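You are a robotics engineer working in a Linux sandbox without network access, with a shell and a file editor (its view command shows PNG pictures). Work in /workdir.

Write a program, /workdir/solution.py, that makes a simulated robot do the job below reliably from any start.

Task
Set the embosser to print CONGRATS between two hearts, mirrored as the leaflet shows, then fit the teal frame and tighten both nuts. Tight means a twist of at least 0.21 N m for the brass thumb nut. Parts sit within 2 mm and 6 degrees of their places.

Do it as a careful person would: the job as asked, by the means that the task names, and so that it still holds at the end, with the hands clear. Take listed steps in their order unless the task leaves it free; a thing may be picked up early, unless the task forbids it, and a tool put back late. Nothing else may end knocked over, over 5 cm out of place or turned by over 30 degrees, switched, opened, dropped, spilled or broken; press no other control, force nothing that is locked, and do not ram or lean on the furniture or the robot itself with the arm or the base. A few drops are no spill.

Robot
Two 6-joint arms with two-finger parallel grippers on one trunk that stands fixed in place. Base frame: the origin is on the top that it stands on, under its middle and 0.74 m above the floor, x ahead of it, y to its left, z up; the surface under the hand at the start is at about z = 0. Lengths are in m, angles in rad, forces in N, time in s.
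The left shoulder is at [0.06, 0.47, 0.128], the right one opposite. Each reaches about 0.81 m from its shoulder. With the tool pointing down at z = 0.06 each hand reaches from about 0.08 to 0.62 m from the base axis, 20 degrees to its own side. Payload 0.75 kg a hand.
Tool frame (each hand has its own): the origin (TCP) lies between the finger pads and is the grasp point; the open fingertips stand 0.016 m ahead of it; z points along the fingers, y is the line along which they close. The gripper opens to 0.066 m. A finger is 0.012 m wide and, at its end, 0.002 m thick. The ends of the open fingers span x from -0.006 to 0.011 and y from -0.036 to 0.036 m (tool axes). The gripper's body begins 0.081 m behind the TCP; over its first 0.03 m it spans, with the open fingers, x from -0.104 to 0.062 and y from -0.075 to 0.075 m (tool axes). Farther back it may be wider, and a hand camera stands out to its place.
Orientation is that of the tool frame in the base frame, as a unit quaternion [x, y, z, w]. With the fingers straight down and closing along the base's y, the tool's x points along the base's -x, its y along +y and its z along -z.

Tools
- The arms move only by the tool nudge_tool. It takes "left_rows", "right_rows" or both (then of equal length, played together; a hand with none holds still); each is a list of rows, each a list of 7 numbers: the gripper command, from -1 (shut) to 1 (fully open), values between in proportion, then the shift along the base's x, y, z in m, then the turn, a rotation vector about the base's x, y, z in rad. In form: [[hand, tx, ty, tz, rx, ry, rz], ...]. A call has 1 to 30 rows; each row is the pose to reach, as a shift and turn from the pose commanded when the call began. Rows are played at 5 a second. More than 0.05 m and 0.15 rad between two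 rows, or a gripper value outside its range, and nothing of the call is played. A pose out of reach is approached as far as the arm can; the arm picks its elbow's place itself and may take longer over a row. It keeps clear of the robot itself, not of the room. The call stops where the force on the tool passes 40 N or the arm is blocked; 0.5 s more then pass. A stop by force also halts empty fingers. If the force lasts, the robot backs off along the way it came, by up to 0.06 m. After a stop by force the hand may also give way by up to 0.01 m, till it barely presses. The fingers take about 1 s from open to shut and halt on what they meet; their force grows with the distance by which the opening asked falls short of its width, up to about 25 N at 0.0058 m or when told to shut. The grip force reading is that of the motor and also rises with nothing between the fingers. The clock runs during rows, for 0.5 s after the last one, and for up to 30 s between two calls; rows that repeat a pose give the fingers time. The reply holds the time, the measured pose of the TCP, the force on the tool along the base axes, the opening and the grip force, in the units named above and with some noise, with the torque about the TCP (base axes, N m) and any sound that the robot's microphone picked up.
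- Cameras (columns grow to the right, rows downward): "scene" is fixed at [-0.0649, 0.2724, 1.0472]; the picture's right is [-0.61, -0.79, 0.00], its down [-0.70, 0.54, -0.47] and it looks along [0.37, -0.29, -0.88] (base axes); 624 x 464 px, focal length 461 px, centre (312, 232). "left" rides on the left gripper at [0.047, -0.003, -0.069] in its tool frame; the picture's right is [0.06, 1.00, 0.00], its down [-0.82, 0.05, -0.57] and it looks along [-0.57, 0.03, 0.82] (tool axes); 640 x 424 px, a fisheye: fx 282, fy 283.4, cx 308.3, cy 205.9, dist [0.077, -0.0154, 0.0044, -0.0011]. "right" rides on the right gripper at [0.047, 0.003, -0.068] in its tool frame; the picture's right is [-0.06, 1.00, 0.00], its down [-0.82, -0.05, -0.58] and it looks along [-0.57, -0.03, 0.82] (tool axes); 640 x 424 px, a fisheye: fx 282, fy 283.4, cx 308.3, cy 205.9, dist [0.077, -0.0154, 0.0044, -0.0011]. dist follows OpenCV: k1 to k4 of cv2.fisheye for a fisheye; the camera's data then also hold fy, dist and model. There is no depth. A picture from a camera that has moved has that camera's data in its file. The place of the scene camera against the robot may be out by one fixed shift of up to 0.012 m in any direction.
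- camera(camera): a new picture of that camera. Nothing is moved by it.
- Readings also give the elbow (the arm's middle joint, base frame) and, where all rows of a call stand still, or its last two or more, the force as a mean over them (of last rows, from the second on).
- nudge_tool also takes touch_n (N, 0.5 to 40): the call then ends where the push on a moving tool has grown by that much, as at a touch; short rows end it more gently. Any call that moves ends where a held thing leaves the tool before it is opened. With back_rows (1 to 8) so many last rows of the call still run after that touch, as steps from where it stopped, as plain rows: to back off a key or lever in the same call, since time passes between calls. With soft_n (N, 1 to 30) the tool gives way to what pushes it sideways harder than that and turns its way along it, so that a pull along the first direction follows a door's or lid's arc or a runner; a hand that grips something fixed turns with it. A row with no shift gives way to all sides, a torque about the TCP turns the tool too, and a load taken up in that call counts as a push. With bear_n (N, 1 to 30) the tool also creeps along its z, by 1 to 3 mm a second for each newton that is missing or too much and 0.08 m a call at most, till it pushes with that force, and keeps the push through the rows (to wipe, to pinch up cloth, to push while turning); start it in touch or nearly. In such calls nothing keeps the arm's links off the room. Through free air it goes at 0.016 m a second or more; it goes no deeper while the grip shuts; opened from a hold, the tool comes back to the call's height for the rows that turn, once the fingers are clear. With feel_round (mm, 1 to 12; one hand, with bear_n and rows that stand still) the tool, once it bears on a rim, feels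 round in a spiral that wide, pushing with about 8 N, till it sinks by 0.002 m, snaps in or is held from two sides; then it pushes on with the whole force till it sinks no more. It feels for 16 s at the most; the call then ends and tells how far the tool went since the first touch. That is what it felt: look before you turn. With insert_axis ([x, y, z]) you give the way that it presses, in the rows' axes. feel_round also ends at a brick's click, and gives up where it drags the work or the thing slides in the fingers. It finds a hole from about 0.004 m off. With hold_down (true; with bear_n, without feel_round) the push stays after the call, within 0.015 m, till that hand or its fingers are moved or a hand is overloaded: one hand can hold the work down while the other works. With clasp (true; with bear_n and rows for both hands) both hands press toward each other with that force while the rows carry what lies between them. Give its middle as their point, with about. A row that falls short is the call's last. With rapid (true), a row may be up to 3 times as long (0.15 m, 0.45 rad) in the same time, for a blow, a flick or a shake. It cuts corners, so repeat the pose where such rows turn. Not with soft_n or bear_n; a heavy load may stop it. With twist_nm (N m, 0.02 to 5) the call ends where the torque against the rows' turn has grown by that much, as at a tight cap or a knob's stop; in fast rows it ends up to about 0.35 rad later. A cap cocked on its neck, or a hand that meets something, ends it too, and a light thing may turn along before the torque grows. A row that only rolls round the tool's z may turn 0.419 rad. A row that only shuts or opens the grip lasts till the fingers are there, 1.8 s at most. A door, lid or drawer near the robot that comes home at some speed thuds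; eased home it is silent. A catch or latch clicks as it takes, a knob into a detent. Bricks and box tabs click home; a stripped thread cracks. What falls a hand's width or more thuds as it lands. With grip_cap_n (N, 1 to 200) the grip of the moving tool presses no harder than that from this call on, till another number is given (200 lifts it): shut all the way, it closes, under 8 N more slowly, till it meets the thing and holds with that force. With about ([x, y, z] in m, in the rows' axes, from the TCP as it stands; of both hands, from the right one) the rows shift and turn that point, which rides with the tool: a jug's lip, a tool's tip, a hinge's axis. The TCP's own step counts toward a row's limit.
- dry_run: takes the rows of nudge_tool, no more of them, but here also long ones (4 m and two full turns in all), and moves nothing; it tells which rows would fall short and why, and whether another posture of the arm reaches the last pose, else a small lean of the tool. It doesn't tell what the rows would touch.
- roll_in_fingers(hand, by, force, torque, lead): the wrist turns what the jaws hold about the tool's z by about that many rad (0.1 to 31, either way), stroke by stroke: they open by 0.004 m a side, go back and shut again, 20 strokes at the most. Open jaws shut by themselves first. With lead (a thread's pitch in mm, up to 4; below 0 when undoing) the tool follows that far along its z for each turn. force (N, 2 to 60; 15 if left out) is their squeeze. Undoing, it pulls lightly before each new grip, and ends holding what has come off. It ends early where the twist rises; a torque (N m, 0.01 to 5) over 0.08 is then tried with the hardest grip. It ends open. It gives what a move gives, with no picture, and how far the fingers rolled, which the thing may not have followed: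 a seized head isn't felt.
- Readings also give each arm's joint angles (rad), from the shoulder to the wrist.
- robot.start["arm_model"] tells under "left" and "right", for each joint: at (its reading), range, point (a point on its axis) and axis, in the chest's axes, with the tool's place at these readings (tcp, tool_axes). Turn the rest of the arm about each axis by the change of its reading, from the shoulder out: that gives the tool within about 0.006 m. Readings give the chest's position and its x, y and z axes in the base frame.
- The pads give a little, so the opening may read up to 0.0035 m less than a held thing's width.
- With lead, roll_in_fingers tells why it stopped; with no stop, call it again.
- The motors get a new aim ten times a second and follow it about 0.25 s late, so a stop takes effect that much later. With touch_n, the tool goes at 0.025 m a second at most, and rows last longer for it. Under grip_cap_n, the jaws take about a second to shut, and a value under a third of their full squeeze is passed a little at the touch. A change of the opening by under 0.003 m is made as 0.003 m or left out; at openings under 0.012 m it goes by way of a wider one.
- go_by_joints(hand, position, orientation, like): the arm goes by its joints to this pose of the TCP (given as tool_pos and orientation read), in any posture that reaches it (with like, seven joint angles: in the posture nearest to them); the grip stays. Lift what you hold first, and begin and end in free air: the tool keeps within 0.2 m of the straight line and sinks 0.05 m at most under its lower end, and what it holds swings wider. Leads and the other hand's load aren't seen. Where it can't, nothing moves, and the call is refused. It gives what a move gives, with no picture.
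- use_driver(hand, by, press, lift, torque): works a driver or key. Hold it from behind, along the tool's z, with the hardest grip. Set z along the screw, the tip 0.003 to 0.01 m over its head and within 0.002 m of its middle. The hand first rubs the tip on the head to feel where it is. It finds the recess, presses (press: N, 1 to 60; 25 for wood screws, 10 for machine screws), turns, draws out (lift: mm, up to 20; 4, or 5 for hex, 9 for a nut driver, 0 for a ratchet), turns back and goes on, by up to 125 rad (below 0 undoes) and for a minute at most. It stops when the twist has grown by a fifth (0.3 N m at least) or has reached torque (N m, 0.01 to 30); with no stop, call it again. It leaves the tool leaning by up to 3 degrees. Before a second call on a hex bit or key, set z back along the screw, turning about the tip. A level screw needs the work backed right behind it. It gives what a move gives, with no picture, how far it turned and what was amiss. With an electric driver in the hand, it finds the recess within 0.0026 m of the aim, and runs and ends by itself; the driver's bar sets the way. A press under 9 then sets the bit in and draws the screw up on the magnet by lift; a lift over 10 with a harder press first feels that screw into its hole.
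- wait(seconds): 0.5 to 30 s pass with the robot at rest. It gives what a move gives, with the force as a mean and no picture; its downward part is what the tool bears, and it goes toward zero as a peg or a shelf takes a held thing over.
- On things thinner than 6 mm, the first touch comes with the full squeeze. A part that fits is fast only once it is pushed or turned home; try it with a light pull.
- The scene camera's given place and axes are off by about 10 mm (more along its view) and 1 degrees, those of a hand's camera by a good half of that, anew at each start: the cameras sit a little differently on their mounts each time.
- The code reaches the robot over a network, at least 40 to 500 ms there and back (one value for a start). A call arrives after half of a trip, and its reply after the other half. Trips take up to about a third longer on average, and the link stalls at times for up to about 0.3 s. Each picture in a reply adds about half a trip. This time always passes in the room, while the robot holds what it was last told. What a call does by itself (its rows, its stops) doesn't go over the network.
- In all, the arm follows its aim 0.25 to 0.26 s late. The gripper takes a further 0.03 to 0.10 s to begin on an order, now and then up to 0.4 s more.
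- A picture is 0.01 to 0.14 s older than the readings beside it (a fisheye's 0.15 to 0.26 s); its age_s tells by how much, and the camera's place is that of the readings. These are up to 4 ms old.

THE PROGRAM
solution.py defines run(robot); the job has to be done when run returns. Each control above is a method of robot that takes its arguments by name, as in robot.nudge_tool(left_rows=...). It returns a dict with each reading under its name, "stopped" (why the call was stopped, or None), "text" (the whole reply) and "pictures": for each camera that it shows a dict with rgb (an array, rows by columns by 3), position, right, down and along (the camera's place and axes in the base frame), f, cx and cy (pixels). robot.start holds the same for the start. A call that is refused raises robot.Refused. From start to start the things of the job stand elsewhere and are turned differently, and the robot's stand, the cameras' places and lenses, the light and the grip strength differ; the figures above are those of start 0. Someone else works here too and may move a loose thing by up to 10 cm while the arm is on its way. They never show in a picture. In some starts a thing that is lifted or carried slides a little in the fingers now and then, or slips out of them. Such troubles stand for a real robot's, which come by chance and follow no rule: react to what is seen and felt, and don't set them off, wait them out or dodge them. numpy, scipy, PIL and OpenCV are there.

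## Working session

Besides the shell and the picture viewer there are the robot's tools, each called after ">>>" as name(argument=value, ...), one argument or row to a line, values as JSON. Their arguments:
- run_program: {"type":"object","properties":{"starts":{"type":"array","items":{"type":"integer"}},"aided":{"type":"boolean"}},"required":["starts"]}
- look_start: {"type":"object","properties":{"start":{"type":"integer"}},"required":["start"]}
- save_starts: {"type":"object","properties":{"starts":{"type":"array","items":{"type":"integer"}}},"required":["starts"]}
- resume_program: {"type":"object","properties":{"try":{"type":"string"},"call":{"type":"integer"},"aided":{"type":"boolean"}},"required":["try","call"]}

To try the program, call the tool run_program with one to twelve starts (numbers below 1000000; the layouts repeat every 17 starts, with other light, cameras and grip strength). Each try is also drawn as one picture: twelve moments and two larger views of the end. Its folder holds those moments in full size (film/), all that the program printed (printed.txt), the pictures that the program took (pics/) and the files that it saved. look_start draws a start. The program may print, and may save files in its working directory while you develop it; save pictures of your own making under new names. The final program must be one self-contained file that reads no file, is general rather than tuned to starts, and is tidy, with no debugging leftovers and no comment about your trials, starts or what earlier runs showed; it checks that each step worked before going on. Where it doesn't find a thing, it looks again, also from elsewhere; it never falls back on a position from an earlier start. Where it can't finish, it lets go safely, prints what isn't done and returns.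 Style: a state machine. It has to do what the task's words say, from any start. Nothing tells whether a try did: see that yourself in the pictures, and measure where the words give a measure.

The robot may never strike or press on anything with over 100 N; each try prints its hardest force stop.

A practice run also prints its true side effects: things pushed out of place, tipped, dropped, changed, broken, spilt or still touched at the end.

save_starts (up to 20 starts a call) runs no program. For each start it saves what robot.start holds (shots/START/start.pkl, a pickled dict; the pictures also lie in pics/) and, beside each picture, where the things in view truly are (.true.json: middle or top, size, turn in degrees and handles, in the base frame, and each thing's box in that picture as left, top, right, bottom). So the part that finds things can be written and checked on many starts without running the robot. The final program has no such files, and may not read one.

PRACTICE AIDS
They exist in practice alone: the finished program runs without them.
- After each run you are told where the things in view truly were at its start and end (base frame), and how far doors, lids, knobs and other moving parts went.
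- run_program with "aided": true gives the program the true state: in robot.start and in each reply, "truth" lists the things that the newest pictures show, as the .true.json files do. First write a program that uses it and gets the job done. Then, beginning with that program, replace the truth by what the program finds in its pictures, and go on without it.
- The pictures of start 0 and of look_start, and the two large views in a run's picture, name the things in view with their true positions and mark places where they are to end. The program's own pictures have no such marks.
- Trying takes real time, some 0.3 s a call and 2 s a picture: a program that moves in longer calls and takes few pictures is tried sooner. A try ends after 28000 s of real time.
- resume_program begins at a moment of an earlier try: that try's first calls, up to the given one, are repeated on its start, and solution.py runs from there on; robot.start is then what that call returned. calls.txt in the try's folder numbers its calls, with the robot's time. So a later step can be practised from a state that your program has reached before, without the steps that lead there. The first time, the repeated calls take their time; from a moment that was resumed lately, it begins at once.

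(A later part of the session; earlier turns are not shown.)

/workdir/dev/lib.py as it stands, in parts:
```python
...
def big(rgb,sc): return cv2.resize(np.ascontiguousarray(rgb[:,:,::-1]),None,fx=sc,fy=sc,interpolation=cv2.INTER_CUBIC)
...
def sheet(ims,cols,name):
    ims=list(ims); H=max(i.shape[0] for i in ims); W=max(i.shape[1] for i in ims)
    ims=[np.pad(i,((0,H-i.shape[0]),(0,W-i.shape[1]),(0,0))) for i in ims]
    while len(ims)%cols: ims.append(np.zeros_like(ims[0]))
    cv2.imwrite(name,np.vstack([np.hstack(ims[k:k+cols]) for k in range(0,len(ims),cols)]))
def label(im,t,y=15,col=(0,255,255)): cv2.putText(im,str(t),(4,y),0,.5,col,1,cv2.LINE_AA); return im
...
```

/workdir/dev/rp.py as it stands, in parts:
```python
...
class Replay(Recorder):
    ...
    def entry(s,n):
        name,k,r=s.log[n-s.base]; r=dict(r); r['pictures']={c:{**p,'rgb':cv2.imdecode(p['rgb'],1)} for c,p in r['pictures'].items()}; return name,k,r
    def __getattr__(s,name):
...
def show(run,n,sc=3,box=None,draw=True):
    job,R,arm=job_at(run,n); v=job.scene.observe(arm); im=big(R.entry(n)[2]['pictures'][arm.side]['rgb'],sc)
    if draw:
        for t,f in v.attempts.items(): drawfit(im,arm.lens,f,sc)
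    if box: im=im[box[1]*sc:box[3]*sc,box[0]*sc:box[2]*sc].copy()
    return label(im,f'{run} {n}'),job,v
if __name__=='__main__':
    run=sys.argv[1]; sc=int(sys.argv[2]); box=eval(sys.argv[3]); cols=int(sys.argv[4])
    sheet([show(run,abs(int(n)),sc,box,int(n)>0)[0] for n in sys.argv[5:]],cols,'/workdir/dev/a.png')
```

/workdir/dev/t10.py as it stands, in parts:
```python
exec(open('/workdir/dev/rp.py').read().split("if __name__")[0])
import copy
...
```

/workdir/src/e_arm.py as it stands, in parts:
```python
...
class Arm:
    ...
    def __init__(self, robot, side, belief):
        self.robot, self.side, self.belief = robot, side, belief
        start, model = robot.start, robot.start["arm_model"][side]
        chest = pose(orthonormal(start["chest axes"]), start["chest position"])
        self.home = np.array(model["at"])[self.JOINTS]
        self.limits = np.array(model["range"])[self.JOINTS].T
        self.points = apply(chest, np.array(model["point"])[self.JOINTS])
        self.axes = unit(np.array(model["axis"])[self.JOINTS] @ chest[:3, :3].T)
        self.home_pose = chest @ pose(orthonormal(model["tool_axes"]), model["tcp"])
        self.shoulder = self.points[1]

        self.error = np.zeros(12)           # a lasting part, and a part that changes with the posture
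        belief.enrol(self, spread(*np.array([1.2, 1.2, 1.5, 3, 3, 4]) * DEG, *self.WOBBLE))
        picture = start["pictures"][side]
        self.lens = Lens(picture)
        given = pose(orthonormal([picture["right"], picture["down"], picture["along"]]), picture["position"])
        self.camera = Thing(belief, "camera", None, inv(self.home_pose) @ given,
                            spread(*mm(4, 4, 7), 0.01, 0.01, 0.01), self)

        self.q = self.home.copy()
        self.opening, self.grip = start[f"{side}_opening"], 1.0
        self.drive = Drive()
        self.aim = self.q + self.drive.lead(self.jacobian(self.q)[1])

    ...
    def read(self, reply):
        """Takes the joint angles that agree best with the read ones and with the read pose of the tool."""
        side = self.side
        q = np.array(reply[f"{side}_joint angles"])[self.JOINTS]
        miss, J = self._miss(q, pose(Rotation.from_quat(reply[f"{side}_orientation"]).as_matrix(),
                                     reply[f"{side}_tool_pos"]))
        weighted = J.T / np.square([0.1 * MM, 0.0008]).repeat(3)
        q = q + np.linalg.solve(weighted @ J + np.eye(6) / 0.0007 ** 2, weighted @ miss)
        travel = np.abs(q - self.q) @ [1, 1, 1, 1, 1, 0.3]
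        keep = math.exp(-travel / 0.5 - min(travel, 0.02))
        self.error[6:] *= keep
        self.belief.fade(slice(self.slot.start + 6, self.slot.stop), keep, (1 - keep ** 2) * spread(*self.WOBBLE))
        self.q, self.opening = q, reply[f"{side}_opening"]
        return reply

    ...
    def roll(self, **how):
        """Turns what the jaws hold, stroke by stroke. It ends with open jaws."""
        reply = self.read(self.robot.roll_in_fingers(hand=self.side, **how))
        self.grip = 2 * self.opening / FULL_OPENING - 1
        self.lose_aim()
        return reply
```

View /workdir/runs/010_start0/film.png

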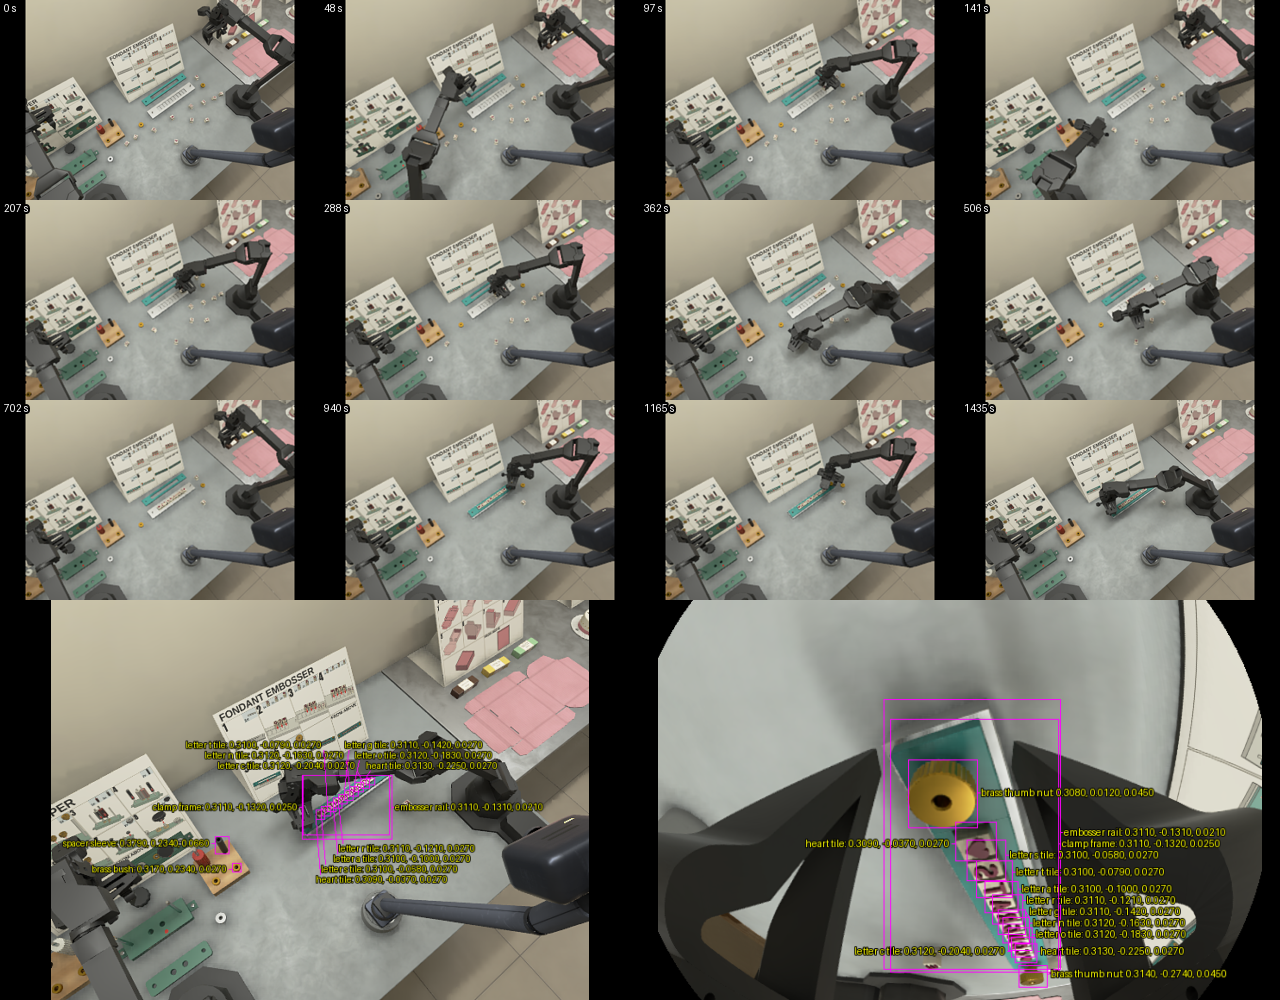

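```bash
cd /workdir; rm dev/a.png; python3 - <<'EOF'
exec(open('/workdir/dev/rp.py').read().split("if __name__")[0])
ims=[]
for run,ns in (('010_start0',(367,373)),):
    R=Replay(run)
    for n in ns: ims.append(label(big(R.entry(n)[2]['pictures']['right']['rgb'][60:330,180:440],2),n))
ims.append(show('010_start0',367,2,(180,60,440,330))[0])
sheet(ims,3,'dev/a.png')
for run in ('010_start0','010_start2'):
    R=Replay(run)
    for i,(nm,k,r) in enumerate(R.log):
        if nm=='roll_in_fingers':
            h=k['hand']; print(run,i,r['clock'],r['text'].split('chest axes')[-1].split(']]')[-1].replace('\n',' | '),r[h+'_tool_pos'],r[h+'_joint angles'][6])
        elif nm=='camera' and R.log[i-1][0]=='roll_in_fingers': print('      ',[(t['name'][:5],t.get('middle'),t.get('turn')) for t in r['truth'] if 'nut' in t['name']][:2])
EOF
```

```text
010_start0 372 940.3  | fingers rolled: 5.62 | strokes: 7 [0.3129, -0.267, 0.048] 3.058
       [('brass', None, None), ('brass', None, None)]
010_start0 374 1001.1  | fingers rolled: 0.017 | strokes: 1 | stopped: the grip shut on nothing [0.3179, -0.2704, 0.0469] 3.056
       [('brass', None, None), ('brass', None, None)]
010_start0 376 1004.1  | fingers rolled: 0.0 | strokes: 0 | stopped: the jaws are shut, and hold nothing [0.318, -0.2704, 0.0469] 3.056
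       [('brass', None, None), ('brass', None, None)]
010_start0 378 1006.4  | fingers rolled: 0.0 | strokes: 0 | stopped: the jaws are shut, and hold nothing [0.3178, -0.2701, 0.047] 3.061
       [('brass', None, None), ('brass', None, None)]
010_start0 380 1009.4  | fingers rolled: 0.0 | strokes: 0 | stopped: the jaws are shut, and hold nothing [0.3178, -0.2701, 0.047] 3.061
       [('brass', None, None), ('brass', None, None)]
010_start0 382 1080.6  | fingers rolled: 0.052 | strokes: 3 [0.3146, -0.2644, 0.0497] 2.592
       [('brass', None, None), ('brass', None, None)]
010_start0 384 1165.4  | fingers rolled: 0.0 | strokes: 1 | stopped: the grip shut on nothing [0.3175, -0.2629, 0.0453] -1.351
       [('brass', None, None), ('brass', None, None)]
010_start0 386 1168.4  | fingers rolled: 0.0 | strokes: 0 | stopped: the jaws are shut, and hold nothing [0.3175, -0.263, 0.0454] -1.351
       [('brass', None, None), ('brass', None, None)]
010_start0 407 1278.0  | fingers rolled: 0.052 | strokes: 3 [0.3071, 0.0208, 0.0413] 3.058
       [('brass', None, None), ('brass', None, None)]
010_start0 409 1331.8  | fingers rolled: 0.052 | strokes: 3 | stopped: the arm has no room for the strokes [0.3076, 0.024, 0.0285] 3.053
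       [('brass', None, None), ('brass', None, None)]
010_start0 411 1386.2  | fingers rolled: 0.227 | strokes: 2 | stopped: the twist at the wrist rose to the torque asked for [0.307, 0.0283, 0.0323] 2.731
       [('brass', None, None), ('brass', None, None)]
010_start0 413 1418.5  | fingers rolled: 0.0 | strokes: 0 | stopped: the grip shut on nothing [0.3129, 0.0267, 0.0285] 3.047
       [('brass', None, None), ('brass', None, None)]
010_start0 415 1421.4  | fingers rolled: 0.0 | strokes: 0 | stopped: the jaws are shut, and hold nothing [0.3129, 0.0267, 0.0285] 3.047
       [('brass', None, None), ('brass', None, None)]
010_start0 417 1424.3  | fingers rolled: 0.0 | strokes: 0 | stopped: the jaws are shut, and hold nothing [0.3129, 0.0267, 0.0285] 3.047
       [('brass', None, None), ('brass', None, None)]
010_start0 419 1427.2  | fingers rolled: 0.0 | strokes: 0 | stopped: the jaws are shut, and hold nothing [0.313, 0.0268, 0.0285] 3.047
       [('brass', None, None), ('brass', None, None)]
010_start0 421 1430.2  | fingers rolled: 0.0 | strokes: 0 | stopped: the jaws are shut, and hold nothing [0.3129, 0.0268, 0.0285] 3.047
       [('brass', None, None), ('brass', None, None)]
010_start2 330 723.0  | fingers rolled: 12.497 | strokes: 5 [0.3811, -0.3079, 0.0537] 2.135
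       [('brass', None, None), ('brass', None, None)]
010_start2 332 821.6  | fingers rolled: 2.775 | strokes: 5 [0.3792, -0.3091, 0.0473] 2.677
       [('brass', None, None), ('brass', None, None)]
010_start2 334 871.3  | fingers rolled: 2.932 | strokes: 5 | stopped: the arm has no room for the strokes [0.3789, -0.3051, 0.0472] 2.66
       [('brass', None, None), ('brass', None, None)]
010_start2 336 928.8  | fingers rolled: 0.297 | strokes: 1 | stopped: the grip shut on nothing [0.3794, -0.3062, 0.0344] 2.634
       [('brass', None, None), ('brass', None, None)]
010_start2 338 931.2  | fingers rolled: 0.0 | strokes: 0 | stopped: the jaws are shut, and hold nothing [0.3796, -0.3057, 0.0344] 2.615
       [('brass', None, None), ('brass', None, None)]
010_start2 340 933.6  | fingers rolled: 0.0 | strokes: 0 | stopped: the jaws are shut, and hold nothing [0.3801, -0.3056, 0.0345] 2.602
       [('brass', None, None), ('brass', None, None)]
010_start2 342 936.0  | fingers rolled: 0.0 | strokes: 0 | stopped: the jaws are shut, and hold nothing [0.3801, -0.3052, 0.0345] 2.588
       [('brass', None, None), ('brass', None, None)]
010_start2 344 938.4  | fingers rolled: 0.0 | strokes: 0 | stopped: the jaws are shut, and hold nothing [0.38, -0.3047, 0.0346] 2.581
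       [('brass', None, None), ('brass', None, None)]
010_start2 424 1191.7  | fingers rolled: 0.052 | strokes: 3 | stopped: the arm has no room for the strokes [0.4336, -0.0375, 0.0599] 3.06
       [('brass', None, None), ('brass', None, None)]
010_start2 426 1253.5  | stopped: the force on the tool changed by as much as was asked; the commanded pose is now the measured one | fingers rolled: 0.035 | strokes: 2 [0.4345, -0.0387, 0.0809] 3.054
       [('brass', None, None), ('brass', None, None)]
010_start2 428 1258.9  | fingers rolled: 0.0 | strokes: 0 | stopped: the jaws are shut, and hold nothing [0.4346, -0.0388, 0.0837] 3.058
       [('brass', None, None), ('brass', None, None)]
010_start2 430 1261.2  | fingers rolled: 0.0 | strokes: 0 | stopped: the jaws are shut, and hold nothing [0.4347, -0.0388, 0.0838] 3.058
       [('brass', None, None), ('brass', None, None)]
010_start2 432 1263.7  | fingers rolled: 0.0 | strokes: 0 | stopped: the jaws are shut, and hold nothing [0.4348, -0.0388, 0.084] 3.058
       [('brass', None, None), ('brass', None, None)]
010_start2 434 1266.0  | fingers rolled: 0.0 | strokes: 0 | stopped: the jaws are shut, and hold nothing [0.4349, -0.0388, 0.0841] 3.058
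       [('brass', None, None), ('brass', None, None)]
010_start2 436 1268.4  | fingers rolled: 0.0 | strokes: 0 | stopped: the jaws are shut, and hold nothing [0.435, -0.0387, 0.0842] 3.058
       [('brass', None, None), ('brass', None, None)]
010_start2 438 1270.7  | fingers rolled: 0.0 | strokes: 0 | stopped: the jaws are shut, and hold nothing [0.4349, -0.039, 0.0842] 3.058
       [('brass', None, None), ('brass', None, None)]
```

View /workdir/dev/a.png

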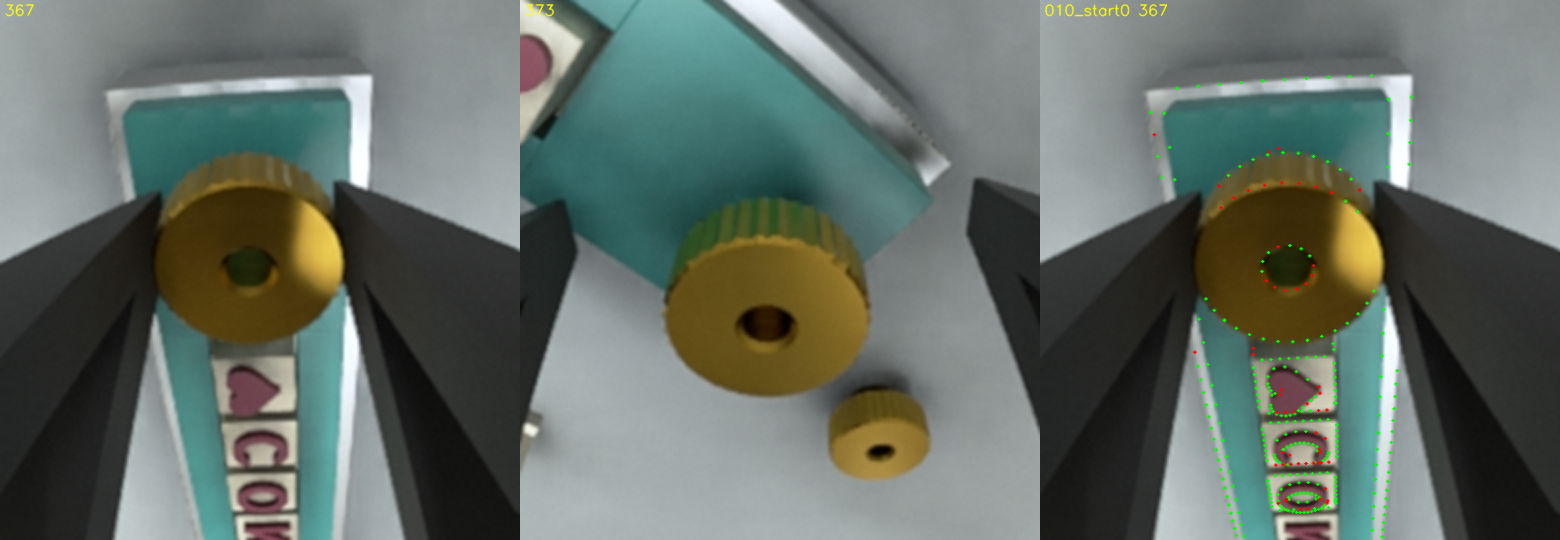

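```bash
cd /workdir; python3 - <<'EOF'
exec(open('/workdir/dev/rp.py').read().split("if __name__")[0])
R=Replay('010_start0'); print([t for t in R.log[373][2]['truth'] if 'nut' in t['name']])
EOF
for s in 0 2 5; do echo start $s; awk '/^[0-9]+ t=/{k=$3; c[k]++} END{for(k in c) printf "%s:%d ",k,c[k]; print ""}' runs/010_start$s/trace.txt; awk '/^[0-9]+ t=.* seat /{name=$4" "$5" "$6; s=$1; p=0} /pic/{p++} /^[0-9]+ t=.* (release|tighten|relay|recover) /{if(name!="")printf "%s calls %d pics %d -> %s; ",name,$1-s,p,$3; name=""} END{print ""}' runs/010_start$s/trace.txt; done; grep -A40 "approach the frame" runs/010_start5/trace.txt | cut -c1-200 | head -70
```

```text
[{'name': 'brass thumb nut', 'centre': [0.314, -0.27, 0.045], 'size': [0.028, 0.028, 0.018], 'yaw': 36.0, 'tilt': 0, 'foot_top_z': [0.036, 0.054]}, {'name': 'brass thumb nut', 'centre': [0.277, -0.343, 0.009], 'size': [0.028, 0.028, 0.018], 'yaw': -9.0, 'tilt': 0, 'foot_top_z': [0.0, 0.018]}]
start 0
carry:13 survey:1 finish:1 tighten:2 check:1 relay:5 seat:13 choose:45 approach:25 grasp:19 find_rail:1 release:11 recover:1 search:1 
tile 1 (heart) calls 7 pics 1 -> release; tile 2 (C) calls 7 pics 1 -> release; tile 3 (O) calls 6 pics 1 -> release; tile 4 (N) calls 5 pics 1 -> release; tile 5 (G) calls 4 pics 1 -> release; tile 6 (R) calls 6 pics 1 -> release; tile 7 (A) calls 7 pics 1 -> release; tile 8 (T) calls 4 pics 1 -> release; tile 9 (S) calls 15 pics 2 -> release; tile 10 (heart) calls 6 pics 1 -> release; the frame right calls 6 pics 2 -> release; the right nut calls 6 pics 1 -> tighten; the left nut calls 3 pics 1 -> tighten; 
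start 2
carry:13 survey:1 finish:1 tighten:2 check:1 relay:3 seat:13 choose:57 approach:20 grasp:16 find_rail:1 release:11 recover:1 search:20 
tile 1 (heart) calls 12 pics 1 -> release; tile 2 (C) calls 7 pics 1 -> release; tile 3 (O) calls 7 pics 1 -> release; tile 4 (N) calls 6 pics 1 -> release; tile 5 (G) calls 4 pics 1 -> release; tile 6 (R) calls 11 pics 1 -> release; tile 7 (A) calls 4 pics 1 -> release; tile 8 (T) calls 12 pics 1 -> release; tile 9 (S) calls 12 pics 2 -> release; tile 10 (heart) calls 5 pics 1 -> release; the frame right calls 6 pics 3 -> release; the right nut calls 4 pics 1 -> tighten; the left nut calls 7 pics 1 -> tighten; 
start 5
carry:3 survey:1 finish:1 tighten:2 check:1 relay:1 seat:3 choose:172 approach:13 grasp:4 find_rail:1 release:1 search:154 
the frame right calls 16 pics 4 -> release; the right nut calls 23 pics 3 -> tighten; the left nut calls 6 pics 1 -> tighten; 
30 t=58 approach the frame left
   pic 34 right rail:54/70 frame:87/87 parts NEA♥G♥SROCTPn
34 t=70 grasp the frame right
   opening 0.0432
37 t=78 choose the frame right
37 t=78 carry the frame right
   pic 40 right rail:78/81 frame:86/87 parts [N]EA♥G♥S[R]OCTPn held [ 1.1 -0.2  0.8  4.  -0.3 -0.9]
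40 t=90 seat the frame right
   pic 42 right rail:45/45 frame:89/90 parts [N]EA♥G♥SROCTPn held [ 1.2 -0.1  0.6  6.8  0.3 -0.8]
   turn 43 [ 3.8 -4.1  0.8] got [ 0.6 -0.7  0.7 -5.3 -4.3  3.6] at [-0.9 -1.3 24.5 -4.8 -1.5  2.2]
   turn 44 [ 7.9 -0.6 -1.6] got [-0.1  0.2 -0.4  0.4 -0.2  5.8] at [-0.7 -1.4 24.5 -4.8 -2.  -3.9]
   turn 45 [ 7.6  0.2 -7.6] got [ 0.3  0.4 -0.8 -0.5  2.5 -2.7] at [-0.9 -1.2 24.6 -3.5 -0.4 -0.6]
   turn 46 [ 7.5 -1.1 -4.3] got [-0.1 -0.3  0.1  0.4  0.2  2.8] at [-0.9 -1.1 24.7 -3.3 -0.7 -3.8]
   turn 47 [ 7.3 -1.4 -7.4] got [ 0.3 -0.2 -0.1 -0.4  2.8 -2.7] at [-1.2 -0.7 24.8 -1.7  1.1 -0.6]
   turn 48 [ 7.1 -3.9 -4. ] got [-0.2  0.7 -0.5  4.  -1.2  0.9] at [-0.4 -0.5 24.6 -0.2 -2.3 -3.6]
   turn 49 [ 3.4 -1.9 -5.3] got [-0.  -1.4  0.2 -1.2 -5.6 -0.4] at [ 0.3 -1.7 25.1 -6.2 -5.9 -2.7]
   turn 50 [ 4.5  3.6 -4.9] got [ 0.3 -0.4  0.5 -2.3  0.2  3.5] at [-0.1 -1.8 25.1 -7.3 -4.2 -4.8]
   pic 52 right rail:42/45 frame:89/91 parts [N]EA♥G♥SROCTPn held [ 1.3 -0.1  0.7  9.1  0.8 -0.6]
   turn 53 [21.3] got [-0.5 18.7 -0.2 -0.7 -4.2 -2.1] at [ 0.4 -0.4 19.3  4.3  7.8  1.9]
   pic 54 right rail:42/45 frame:90/91 parts [N]EA♥G♥SROCTPn held [ 1.3 -0.1  0.6 10.8  1.  -0.6]
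   turn 55 [9.2] got [-0.5  9.9  0.6 -0.7 -1.6 -1.3] at [-0.4 -0.1 15.5  8.7 13.3  2.8]
   pic 56 right rail:43/45 frame:90/92 parts [N]EA♥G♥SROCTPn held [ 1.3 -0.1  0.6 12.4  1.1 -0.6]
56 t=112 release the frame right
   turn 58 [2.7] got [ 0.   0.4 -0.6 -0.   0.6  0. ] at [ 0.2 -0.3  0.8 -0.  -1.3 -0.1]
   pic 61 right rail:116/122 frame:82/87 parts [N]EA♥G♥SROCTPn
   done True [-0.3 -0.3 -0.1 -0.1 -0.3 -0.4]
61 t=120 choose the frame right
   grip left [493.8 107.5  -0. ] direct False cost 17.4 open 0.046 q [0.84, 1.0, 0.69, -0.41, 1.59, -1.27] cpu 6.7
61 t=120 approach the right nut right
   pic 66 left  parts NEA[♥]G♥SROCTP
66 t=146 choose the right nut left
66 t=146 search the right nut left
   pic 68 left  parts NEA[♥]G♥SROCTP
68 t=149 choose the right nut left
68 t=149 search the right nut left
   pic 70 left  parts NEA♥G♥SROCTP
70 t=156 choose the right nut left
70 t=156 search the right nut left
   pic 72 left rail:12/14! frame:13/13! parts NEA[♥]G♥SROCTP
72 t=162 choose the right nut left
72 t=162 search the right nut left
```

```bash
cd /workdir; ls; ls runs dev src; wc -l src/*.py; cat src/a_math.py src/b_edges.py
```

```text
dev
pics
runs
shots
solution.py
src
start0
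dev:
M12.pkl
a.png
b.png
build.sh
c.png
crop.py
exp_base.py
finger.pkl
finger0.py
finger1.py
finger2.py
fitgeo.py
fric.py
fric2.py
fric3.py
fric4.py
geo.pkl
geo.py
geo2.pkl
geo2.py
kin0.py
leaf1.py
letters.pkl
lib.py
load_views.py
maps.py
mont.py
offline0.py
ov0.png
ov1.png
ov1.py
ov2.png
overview.py
quant.py
rec.py
rp.py
showlog.py
t1.py
t10.py
t11.py
t2.py
t3.py
t4.py
t5.py
t6.py
t7.py
t8.py
t9.py
t_fric.py
t_survey.py
tile1.py
tiles.pkl
wall.py
x1.py
x2.py

runs:
002_start1
003_start0
004_start0
004_start12
004_start4
005_start0
005_start14
005_start2
006_start2
006_start5
007_start2
008_start0
008_start2
009_start0
010_start0
010_start2
010_start5

src:
a_math.py
b_edges.py
c_parts.py
d_belief.py
e_arm.py
f_scene.py
g_plan.py
h_steps.py
i_job.py
z_run.py
   92 src/a_math.py
  205 src/b_edges.py
  175 src/c_parts.py
   87 src/d_belief.py
  266 src/e_arm.py
  340 src/f_scene.py
  113 src/g_plan.py
  124 src/h_steps.py
  361 src/i_job.py
    4 src/z_run.py
 1767 total
import enum
import itertools
import math

import cv2
import numpy as np
from scipy.optimize import least_squares, linear_sum_assignment
from scipy.spatial.transform import Rotation

MM = 0.001
DEG = math.pi / 180
X_AXIS, Y_AXIS, UP = np.eye(3)


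# ---------------------------------------------------------------- rigid motions

def rot(vector):
    return cv2.Rodrigues(np.asarray(vector, float))[0]


def rotvec(matrix):
    return Rotation.from_matrix(matrix).as_rotvec()


def pose(R=None, p=(0, 0, 0)):
    T = np.eye(4)
    if R is not None:
        T[:3, :3] = R
    T[:3, 3] = p
    return T


def shift(x=0.0, y=0.0, z=0.0):
    return pose(None, (x, y, z))


def flat(x, y, yaw, z=0.0):
    return pose(rot(UP * yaw), (x, y, z))


def yaw_of(T):
    return math.atan2(T[1, 0] - T[0, 1], T[0, 0] + T[1, 1])


def tilt_of(T):
    return math.acos(np.clip(T[2, 2], -1, 1))


def inv(T):
    return pose(T[:3, :3].T, -T[:3, :3].T @ T[:3, 3])


def apply(T, points):
    return np.asarray(points, float) @ T[:3, :3].T + T[:3, 3]


def step_to_pose(step):
    return pose(rot(step[3:]), step[:3])


def pose_to_step(T):
    return np.r_[T[:3, 3], rotvec(T[:3, :3])]


def gap(T, goal):
    """The shift and the turn, in the base's axes, from one pose to another."""
    return np.r_[goal[:3, 3] - T[:3, 3], rotvec(goal[:3, :3] @ T[:3, :3].T)]


def adjoint(T):
    """Carries a small step (shift, turn) from T's own axes into the axes that T is given in."""
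    R, p = T[:3, :3], T[:3, 3]
    return np.block([[R, np.cross(p, R.T).T], [np.zeros((3, 3)), R]])


def spread(*sigmas):
    return np.diag(np.square(sigmas))


def wrap(angle):
    return (angle + math.pi) % (2 * math.pi) - math.pi


def unit(v):
    v = np.asarray(v, float)
    return v / (np.linalg.norm(v, axis=-1, keepdims=True) + 1e-12)


def orthonormal(columns):
    u, _, vt = np.linalg.svd(np.array(columns, float).T)
    return u @ vt


# ---------------------------------------------------------------- pictures and outline fitting

class Lens:
    """The fisheye of a hand camera."""

    def __init__(self, picture):
        self.f = np.array([picture["f"], picture.get("fy", picture["f"])], float)
        self.c = np.array([picture["cx"], picture["cy"]], float)
        self.k = np.array(picture["dist"], float)
        self.shape = picture["rgb"].shape[:2]
        v, u = np.mgrid[:self.shape[0], :self.shape[1]]
        self.grid = self.rays(np.stack([u, v], -1)).astype(np.float32)
        self.inside = self.grid[..., 2] > math.cos(60 * DEG)

    def _bend(self, t):
        t2 = t * t
        return 1 + t2 * (self.k[0] + t2 * (self.k[1] + t2 * (self.k[2] + t2 * self.k[3])))

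    def project(self, X):
        r = np.hypot(X[..., 0], X[..., 1]) + 1e-12
        t = np.minimum(np.arctan2(r, X[..., 2]), 1.6)
        return X[..., :2] * (t * self._bend(t) / r)[..., None] * self.f + self.c

    def rays(self, uv):
        xy = (np.asarray(uv, float) - self.c) / self.f
        bent = np.linalg.norm(xy, axis=-1) + 1e-12
        t = bent
        for _ in range(10):
            t = bent / self._bend(t)
        return np.concatenate([xy * (np.sin(t) / bent)[..., None], np.cos(t)[..., None]], -1)


class Photo:
    """A white-balanced picture with one channel for each colour that matters."""

    def __init__(self, rgb, lens):
        self.lens = lens
        img = cv2.GaussianBlur(rgb.astype(np.float32), (0, 0), 0.6)
        some = img[::4, ::4][lens.inside[::4, ::4]]
        top = some.max(1)
        grey = some[(top > 0.55 * np.percentile(top, 75)) & (top < 250)]
        chroma = np.log(grey[:, [0, 2]] + 1) - np.log(grey[:, 1:2] + 1)
        cast = np.median(chroma, 0)
        for radius in (0.15, 0.08, 0.05):
            near = np.linalg.norm(chroma - cast, axis=1) < radius
            if near.any():
                cast = np.median(chroma[near], 0)
        level = np.median(grey[:, 1])
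        balanced = img / (np.exp([cast[0], 0, cast[1]]) * level).astype(np.float32)
        red, green, blue = np.log(balanced + 0.08).transpose(2, 0, 1)
        self.channels = {"light": np.log(balanced.mean(2) + 0.25), "red": red - 1.3 * green + 0.3 * blue,
                         "teal": (green + blue) / 2 - red, "gold": (red + green) / 2 - blue}
        self.clear = lens.inside.copy()

    def sample(self, channel, uv):
        uv = np.asarray(uv, np.float32)
        return cv2.remap(self.channels[channel], uv[..., 0], uv[..., 1], cv2.INTER_LINEAR,
                         borderMode=cv2.BORDER_REPLICATE)

    def shows(self, uv):
        h, w = self.clear.shape
        u, v = np.round(uv[..., 0]).astype(int), np.round(uv[..., 1]).astype(int)
        return (u > 1) & (u < w - 2) & (v > 1) & (v < h - 2) & self.clear[v.clip(0, h - 1), u.clip(0, w - 1)]


CHANNELS = ("light", "red", "teal", "gold")


class Outline:
    """Sample points on the edges of a part, in its own frame.

    Each has its tangent, the way along which the channel rises (zero if either way may),
    and a face that must look at the camera. Boxes (low and high corner) hide what lies behind them.
    """

    def __init__(self, boxes=()):
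        self.rows = np.zeros((0, 14))
        self.boxes = [(np.eye(4), np.array(lo, float), np.array(hi, float)) for lo, hi in boxes]

    def add(self, points, tangents, rising=(0, 0, 0), face=(0, 0, 0), channel="light", tag=0):
        rows = np.zeros((len(points), 14))
        rows[:, 0:3], rows[:, 3:6], rows[:, 6:9], rows[:, 9:12] = points, unit(tangents), rising, unit(face)
        rows[:, 12], rows[:, 13] = CHANNELS.index(channel), tag
        self.rows = np.vstack([self.rows, rows])

    def line(self, a, b, pitch, *args, trim=1.2 * MM, **kwargs):
        a, b = np.array(a, float), np.array(b, float)
        length = np.linalg.norm(b - a)
        count = max(1, round((length - 2 * trim) / pitch))
        along = (trim + (np.arange(count) + 0.5) / count * (length - 2 * trim)) / length
        self.add(a + along[:, None] * (b - a), b - a, *args, **kwargs)

    def circle(self, centre, radius, count, outward, **kwargs):
        angles = np.arange(count) * 2 * math.pi / count
        out = np.stack([np.cos(angles), np.sin(angles), 0 * angles], 1)
        self.add(np.array(centre) + radius * out, np.cross(UP, out), outward * out, **kwargs)

    def joined(self, other, T=np.eye(4)):
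        both = Outline()
        rows = other.rows.copy()
        rows[:, :12] = (rows[:, :12].reshape(-1, 4, 3) @ T[:3, :3].T).reshape(-1, 12)
        rows[:, :3] += T[:3, 3]
        both.rows = np.vstack([self.rows, rows])
        both.boxes = self.boxes + moved_boxes(other.boxes, T)
        return both


def moved_boxes(boxes, T):
    return [(T @ B, lo, hi) for B, lo, hi in boxes]


def hidden(points, eye, boxes, grow=0.0):
    """Which points lie behind one of the boxes, seen from the eye."""
    out = np.zeros(len(points), bool)
    for B, lo, hi in boxes:
        back = inv(B)
        start = apply(back, points)
        way = apply(back, eye) - start
        way[np.abs(way) < 1e-9] = 1e-9
        a, b = (lo - grow - start) / way, (hi + grow - start) / way
        enter, leave = np.minimum(a, b).max(1), np.maximum(a, b).min(1)
        out |= (enter < leave) & (leave > 0) & (enter < 1)
    return out


class Fit:
    """Result of an outline fit: the pose in the camera, how firmly and which way the edges pull, and what matched."""

    def __init__(self, T, info, pull, rows, error):
        self.T, self.info, self.pull, self.rows, self.error = T, info, pull, rows, error
        self.count = int(np.sum(error < 1.0))
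        self.share = self.count / max(len(error), 1)

    def share_of(self, tag):
        error = self.error[self.rows[:, 13] == tag]
        return float(np.mean(error < 1.0)) if len(error) else 0.0


def edge_candidates(photo, outline, T, reach, blockers, far):
    """For each visible outline point: the edges along its normal, and how a small step moves it there."""
    rows, eye = outline.rows, inv(T)[:3, 3]
    to_eye = eye - rows[:, :3]
    uv = photo.lens.project(apply(T, rows[:, :3]))
    keep = photo.shows(uv) & (np.sum(unit(to_eye) * rows[:, 9:12], 1) >= np.where(rows[:, 9:12].any(1), 0.06, -1))
    keep &= np.linalg.norm(to_eye, axis=1) < far
    keep[keep] = ~hidden(rows[keep, :3], eye, outline.boxes, -0.15 * MM)
    keep[keep] = ~hidden(rows[keep, :3], eye, blockers, 1.2 * MM)
    rows, uv = rows[keep], uv[keep]
    if len(rows) < 6:
        return None
    points = rows[:, :3]
    flow = np.stack([(photo.lens.project(apply(T, points + 1e-5 * axis)) - uv) / 1e-5 for axis in np.eye(3)], -1)
    tangent = unit(np.einsum("nij,nj->ni", flow, rows[:, 3:6]))
    normal = tangent[:, ::-1] * [-1, 1]
    across = np.einsum("ni,nij->nj", normal, flow)
    sign = np.sign(np.sum(across * rows[:, 6:9], 1))
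    s = np.arange(-reach - 1.5, reach + 1.6, 0.5)
    slope = np.zeros((len(rows), len(s) - 4))
    for index in np.unique(rows[:, 12]):
        mine = rows[:, 12] == index
        line = uv[mine, None] + normal[mine, None] * s[:, None]
        profile = sum(photo.sample(CHANNELS[int(index)], line + side * tangent[mine, None]) for side in (-1.2, 0, 1.2))
        slope[mine] = (profile[:, 4:] + profile[:, 3:-1] - profile[:, 1:-3] - profile[:, :-4]) / 9
    slope = np.where(sign[:, None] == 0, np.abs(slope), slope * sign[:, None])
    before, here, after = slope[:, :-2], slope[:, 1:-1], slope[:, 2:]
    peaks = np.where((here > before) & (here >= after) & (here > 0.008), here, 0)
    place = s[3:-3] + 0.25 * (before - after) / np.minimum(before - 2 * here + after, -1e-9)
    best = np.argsort(-peaks, 1)[:, :4]
    peaks, place = np.take_along_axis(peaks, best, 1), np.take_along_axis(place, best, 1)
    weight = peaks / (peaks + 0.02) * np.sqrt(peaks / (peaks[:, :1] + 1e-9))
    return rows, np.hstack([across, np.cross(points, across)]), np.where(peaks > 0, place, 1e3), weight


def fit_outline(photo, outline, T, cov, blockers=(), far=0.6, starts=60):
    """Finds a part near the pose T (in the camera), which is uncertain by cov (in the part's axes)."""
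    prior = np.linalg.inv(cov)
    rng = np.random.default_rng(0)
    total = np.zeros(6)
    found = edge_candidates(photo, outline, T, 1, blockers, far)
    if found is None:
        return None
    wide = float(np.clip(2.5 * np.sqrt(np.percentile(np.einsum("ni,ij,nj->n", found[1], cov, found[1]), 80)), 3, 40))
    for reach, tries, widths in ((wide, starts, np.geomspace(max(wide / 4, 1.5), 1.0, 9)),
                                 (max(3.0, wide / 4), 1, (1.5, 1.0, 1.0, 0.7)), (2.5, 1, (0.7, 0.6, 0.5, 0.5))):
        found = edge_candidates(photo, outline, T @ step_to_pose(total), round(reach), blockers, far)
        if found is None:
            return None
        rows, J, place, weight = found
        outer = (J[:, :, None] * J[:, None, :]).reshape(len(J), 36)
        steps = rng.standard_normal((tries, 6)) @ np.linalg.cholesky(cov).T
        steps[0] = 0
        for width in widths:
            miss = place - (steps @ J.T)[..., None]
            pull = weight / (1 + (miss / width) ** 2) ** 2
            trust = pull / (pull.sum(2, keepdims=True) + 0.1) / (2 * width ** 2)
            info = (trust.sum(2) @ outer).reshape(-1, 6, 6)
            force = (trust * miss).sum(2) @ J - (steps + total) @ prior
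            steps = steps + np.linalg.solve(info + prior, force[..., None])[..., 0]
        miss = place - (steps @ J.T)[..., None]
        score = (weight / (1 + miss ** 2)).max(2).sum(1)
        best = int(np.argmax(score - 0.5 * np.einsum("mi,ij,mj->m", steps + total, prior, steps + total)))
        total = pose_to_step(step_to_pose(total) @ step_to_pose(steps[best]))
    return Fit(T @ step_to_pose(total), info[best], prior @ total, rows, np.abs(miss[best]).min(1))
```

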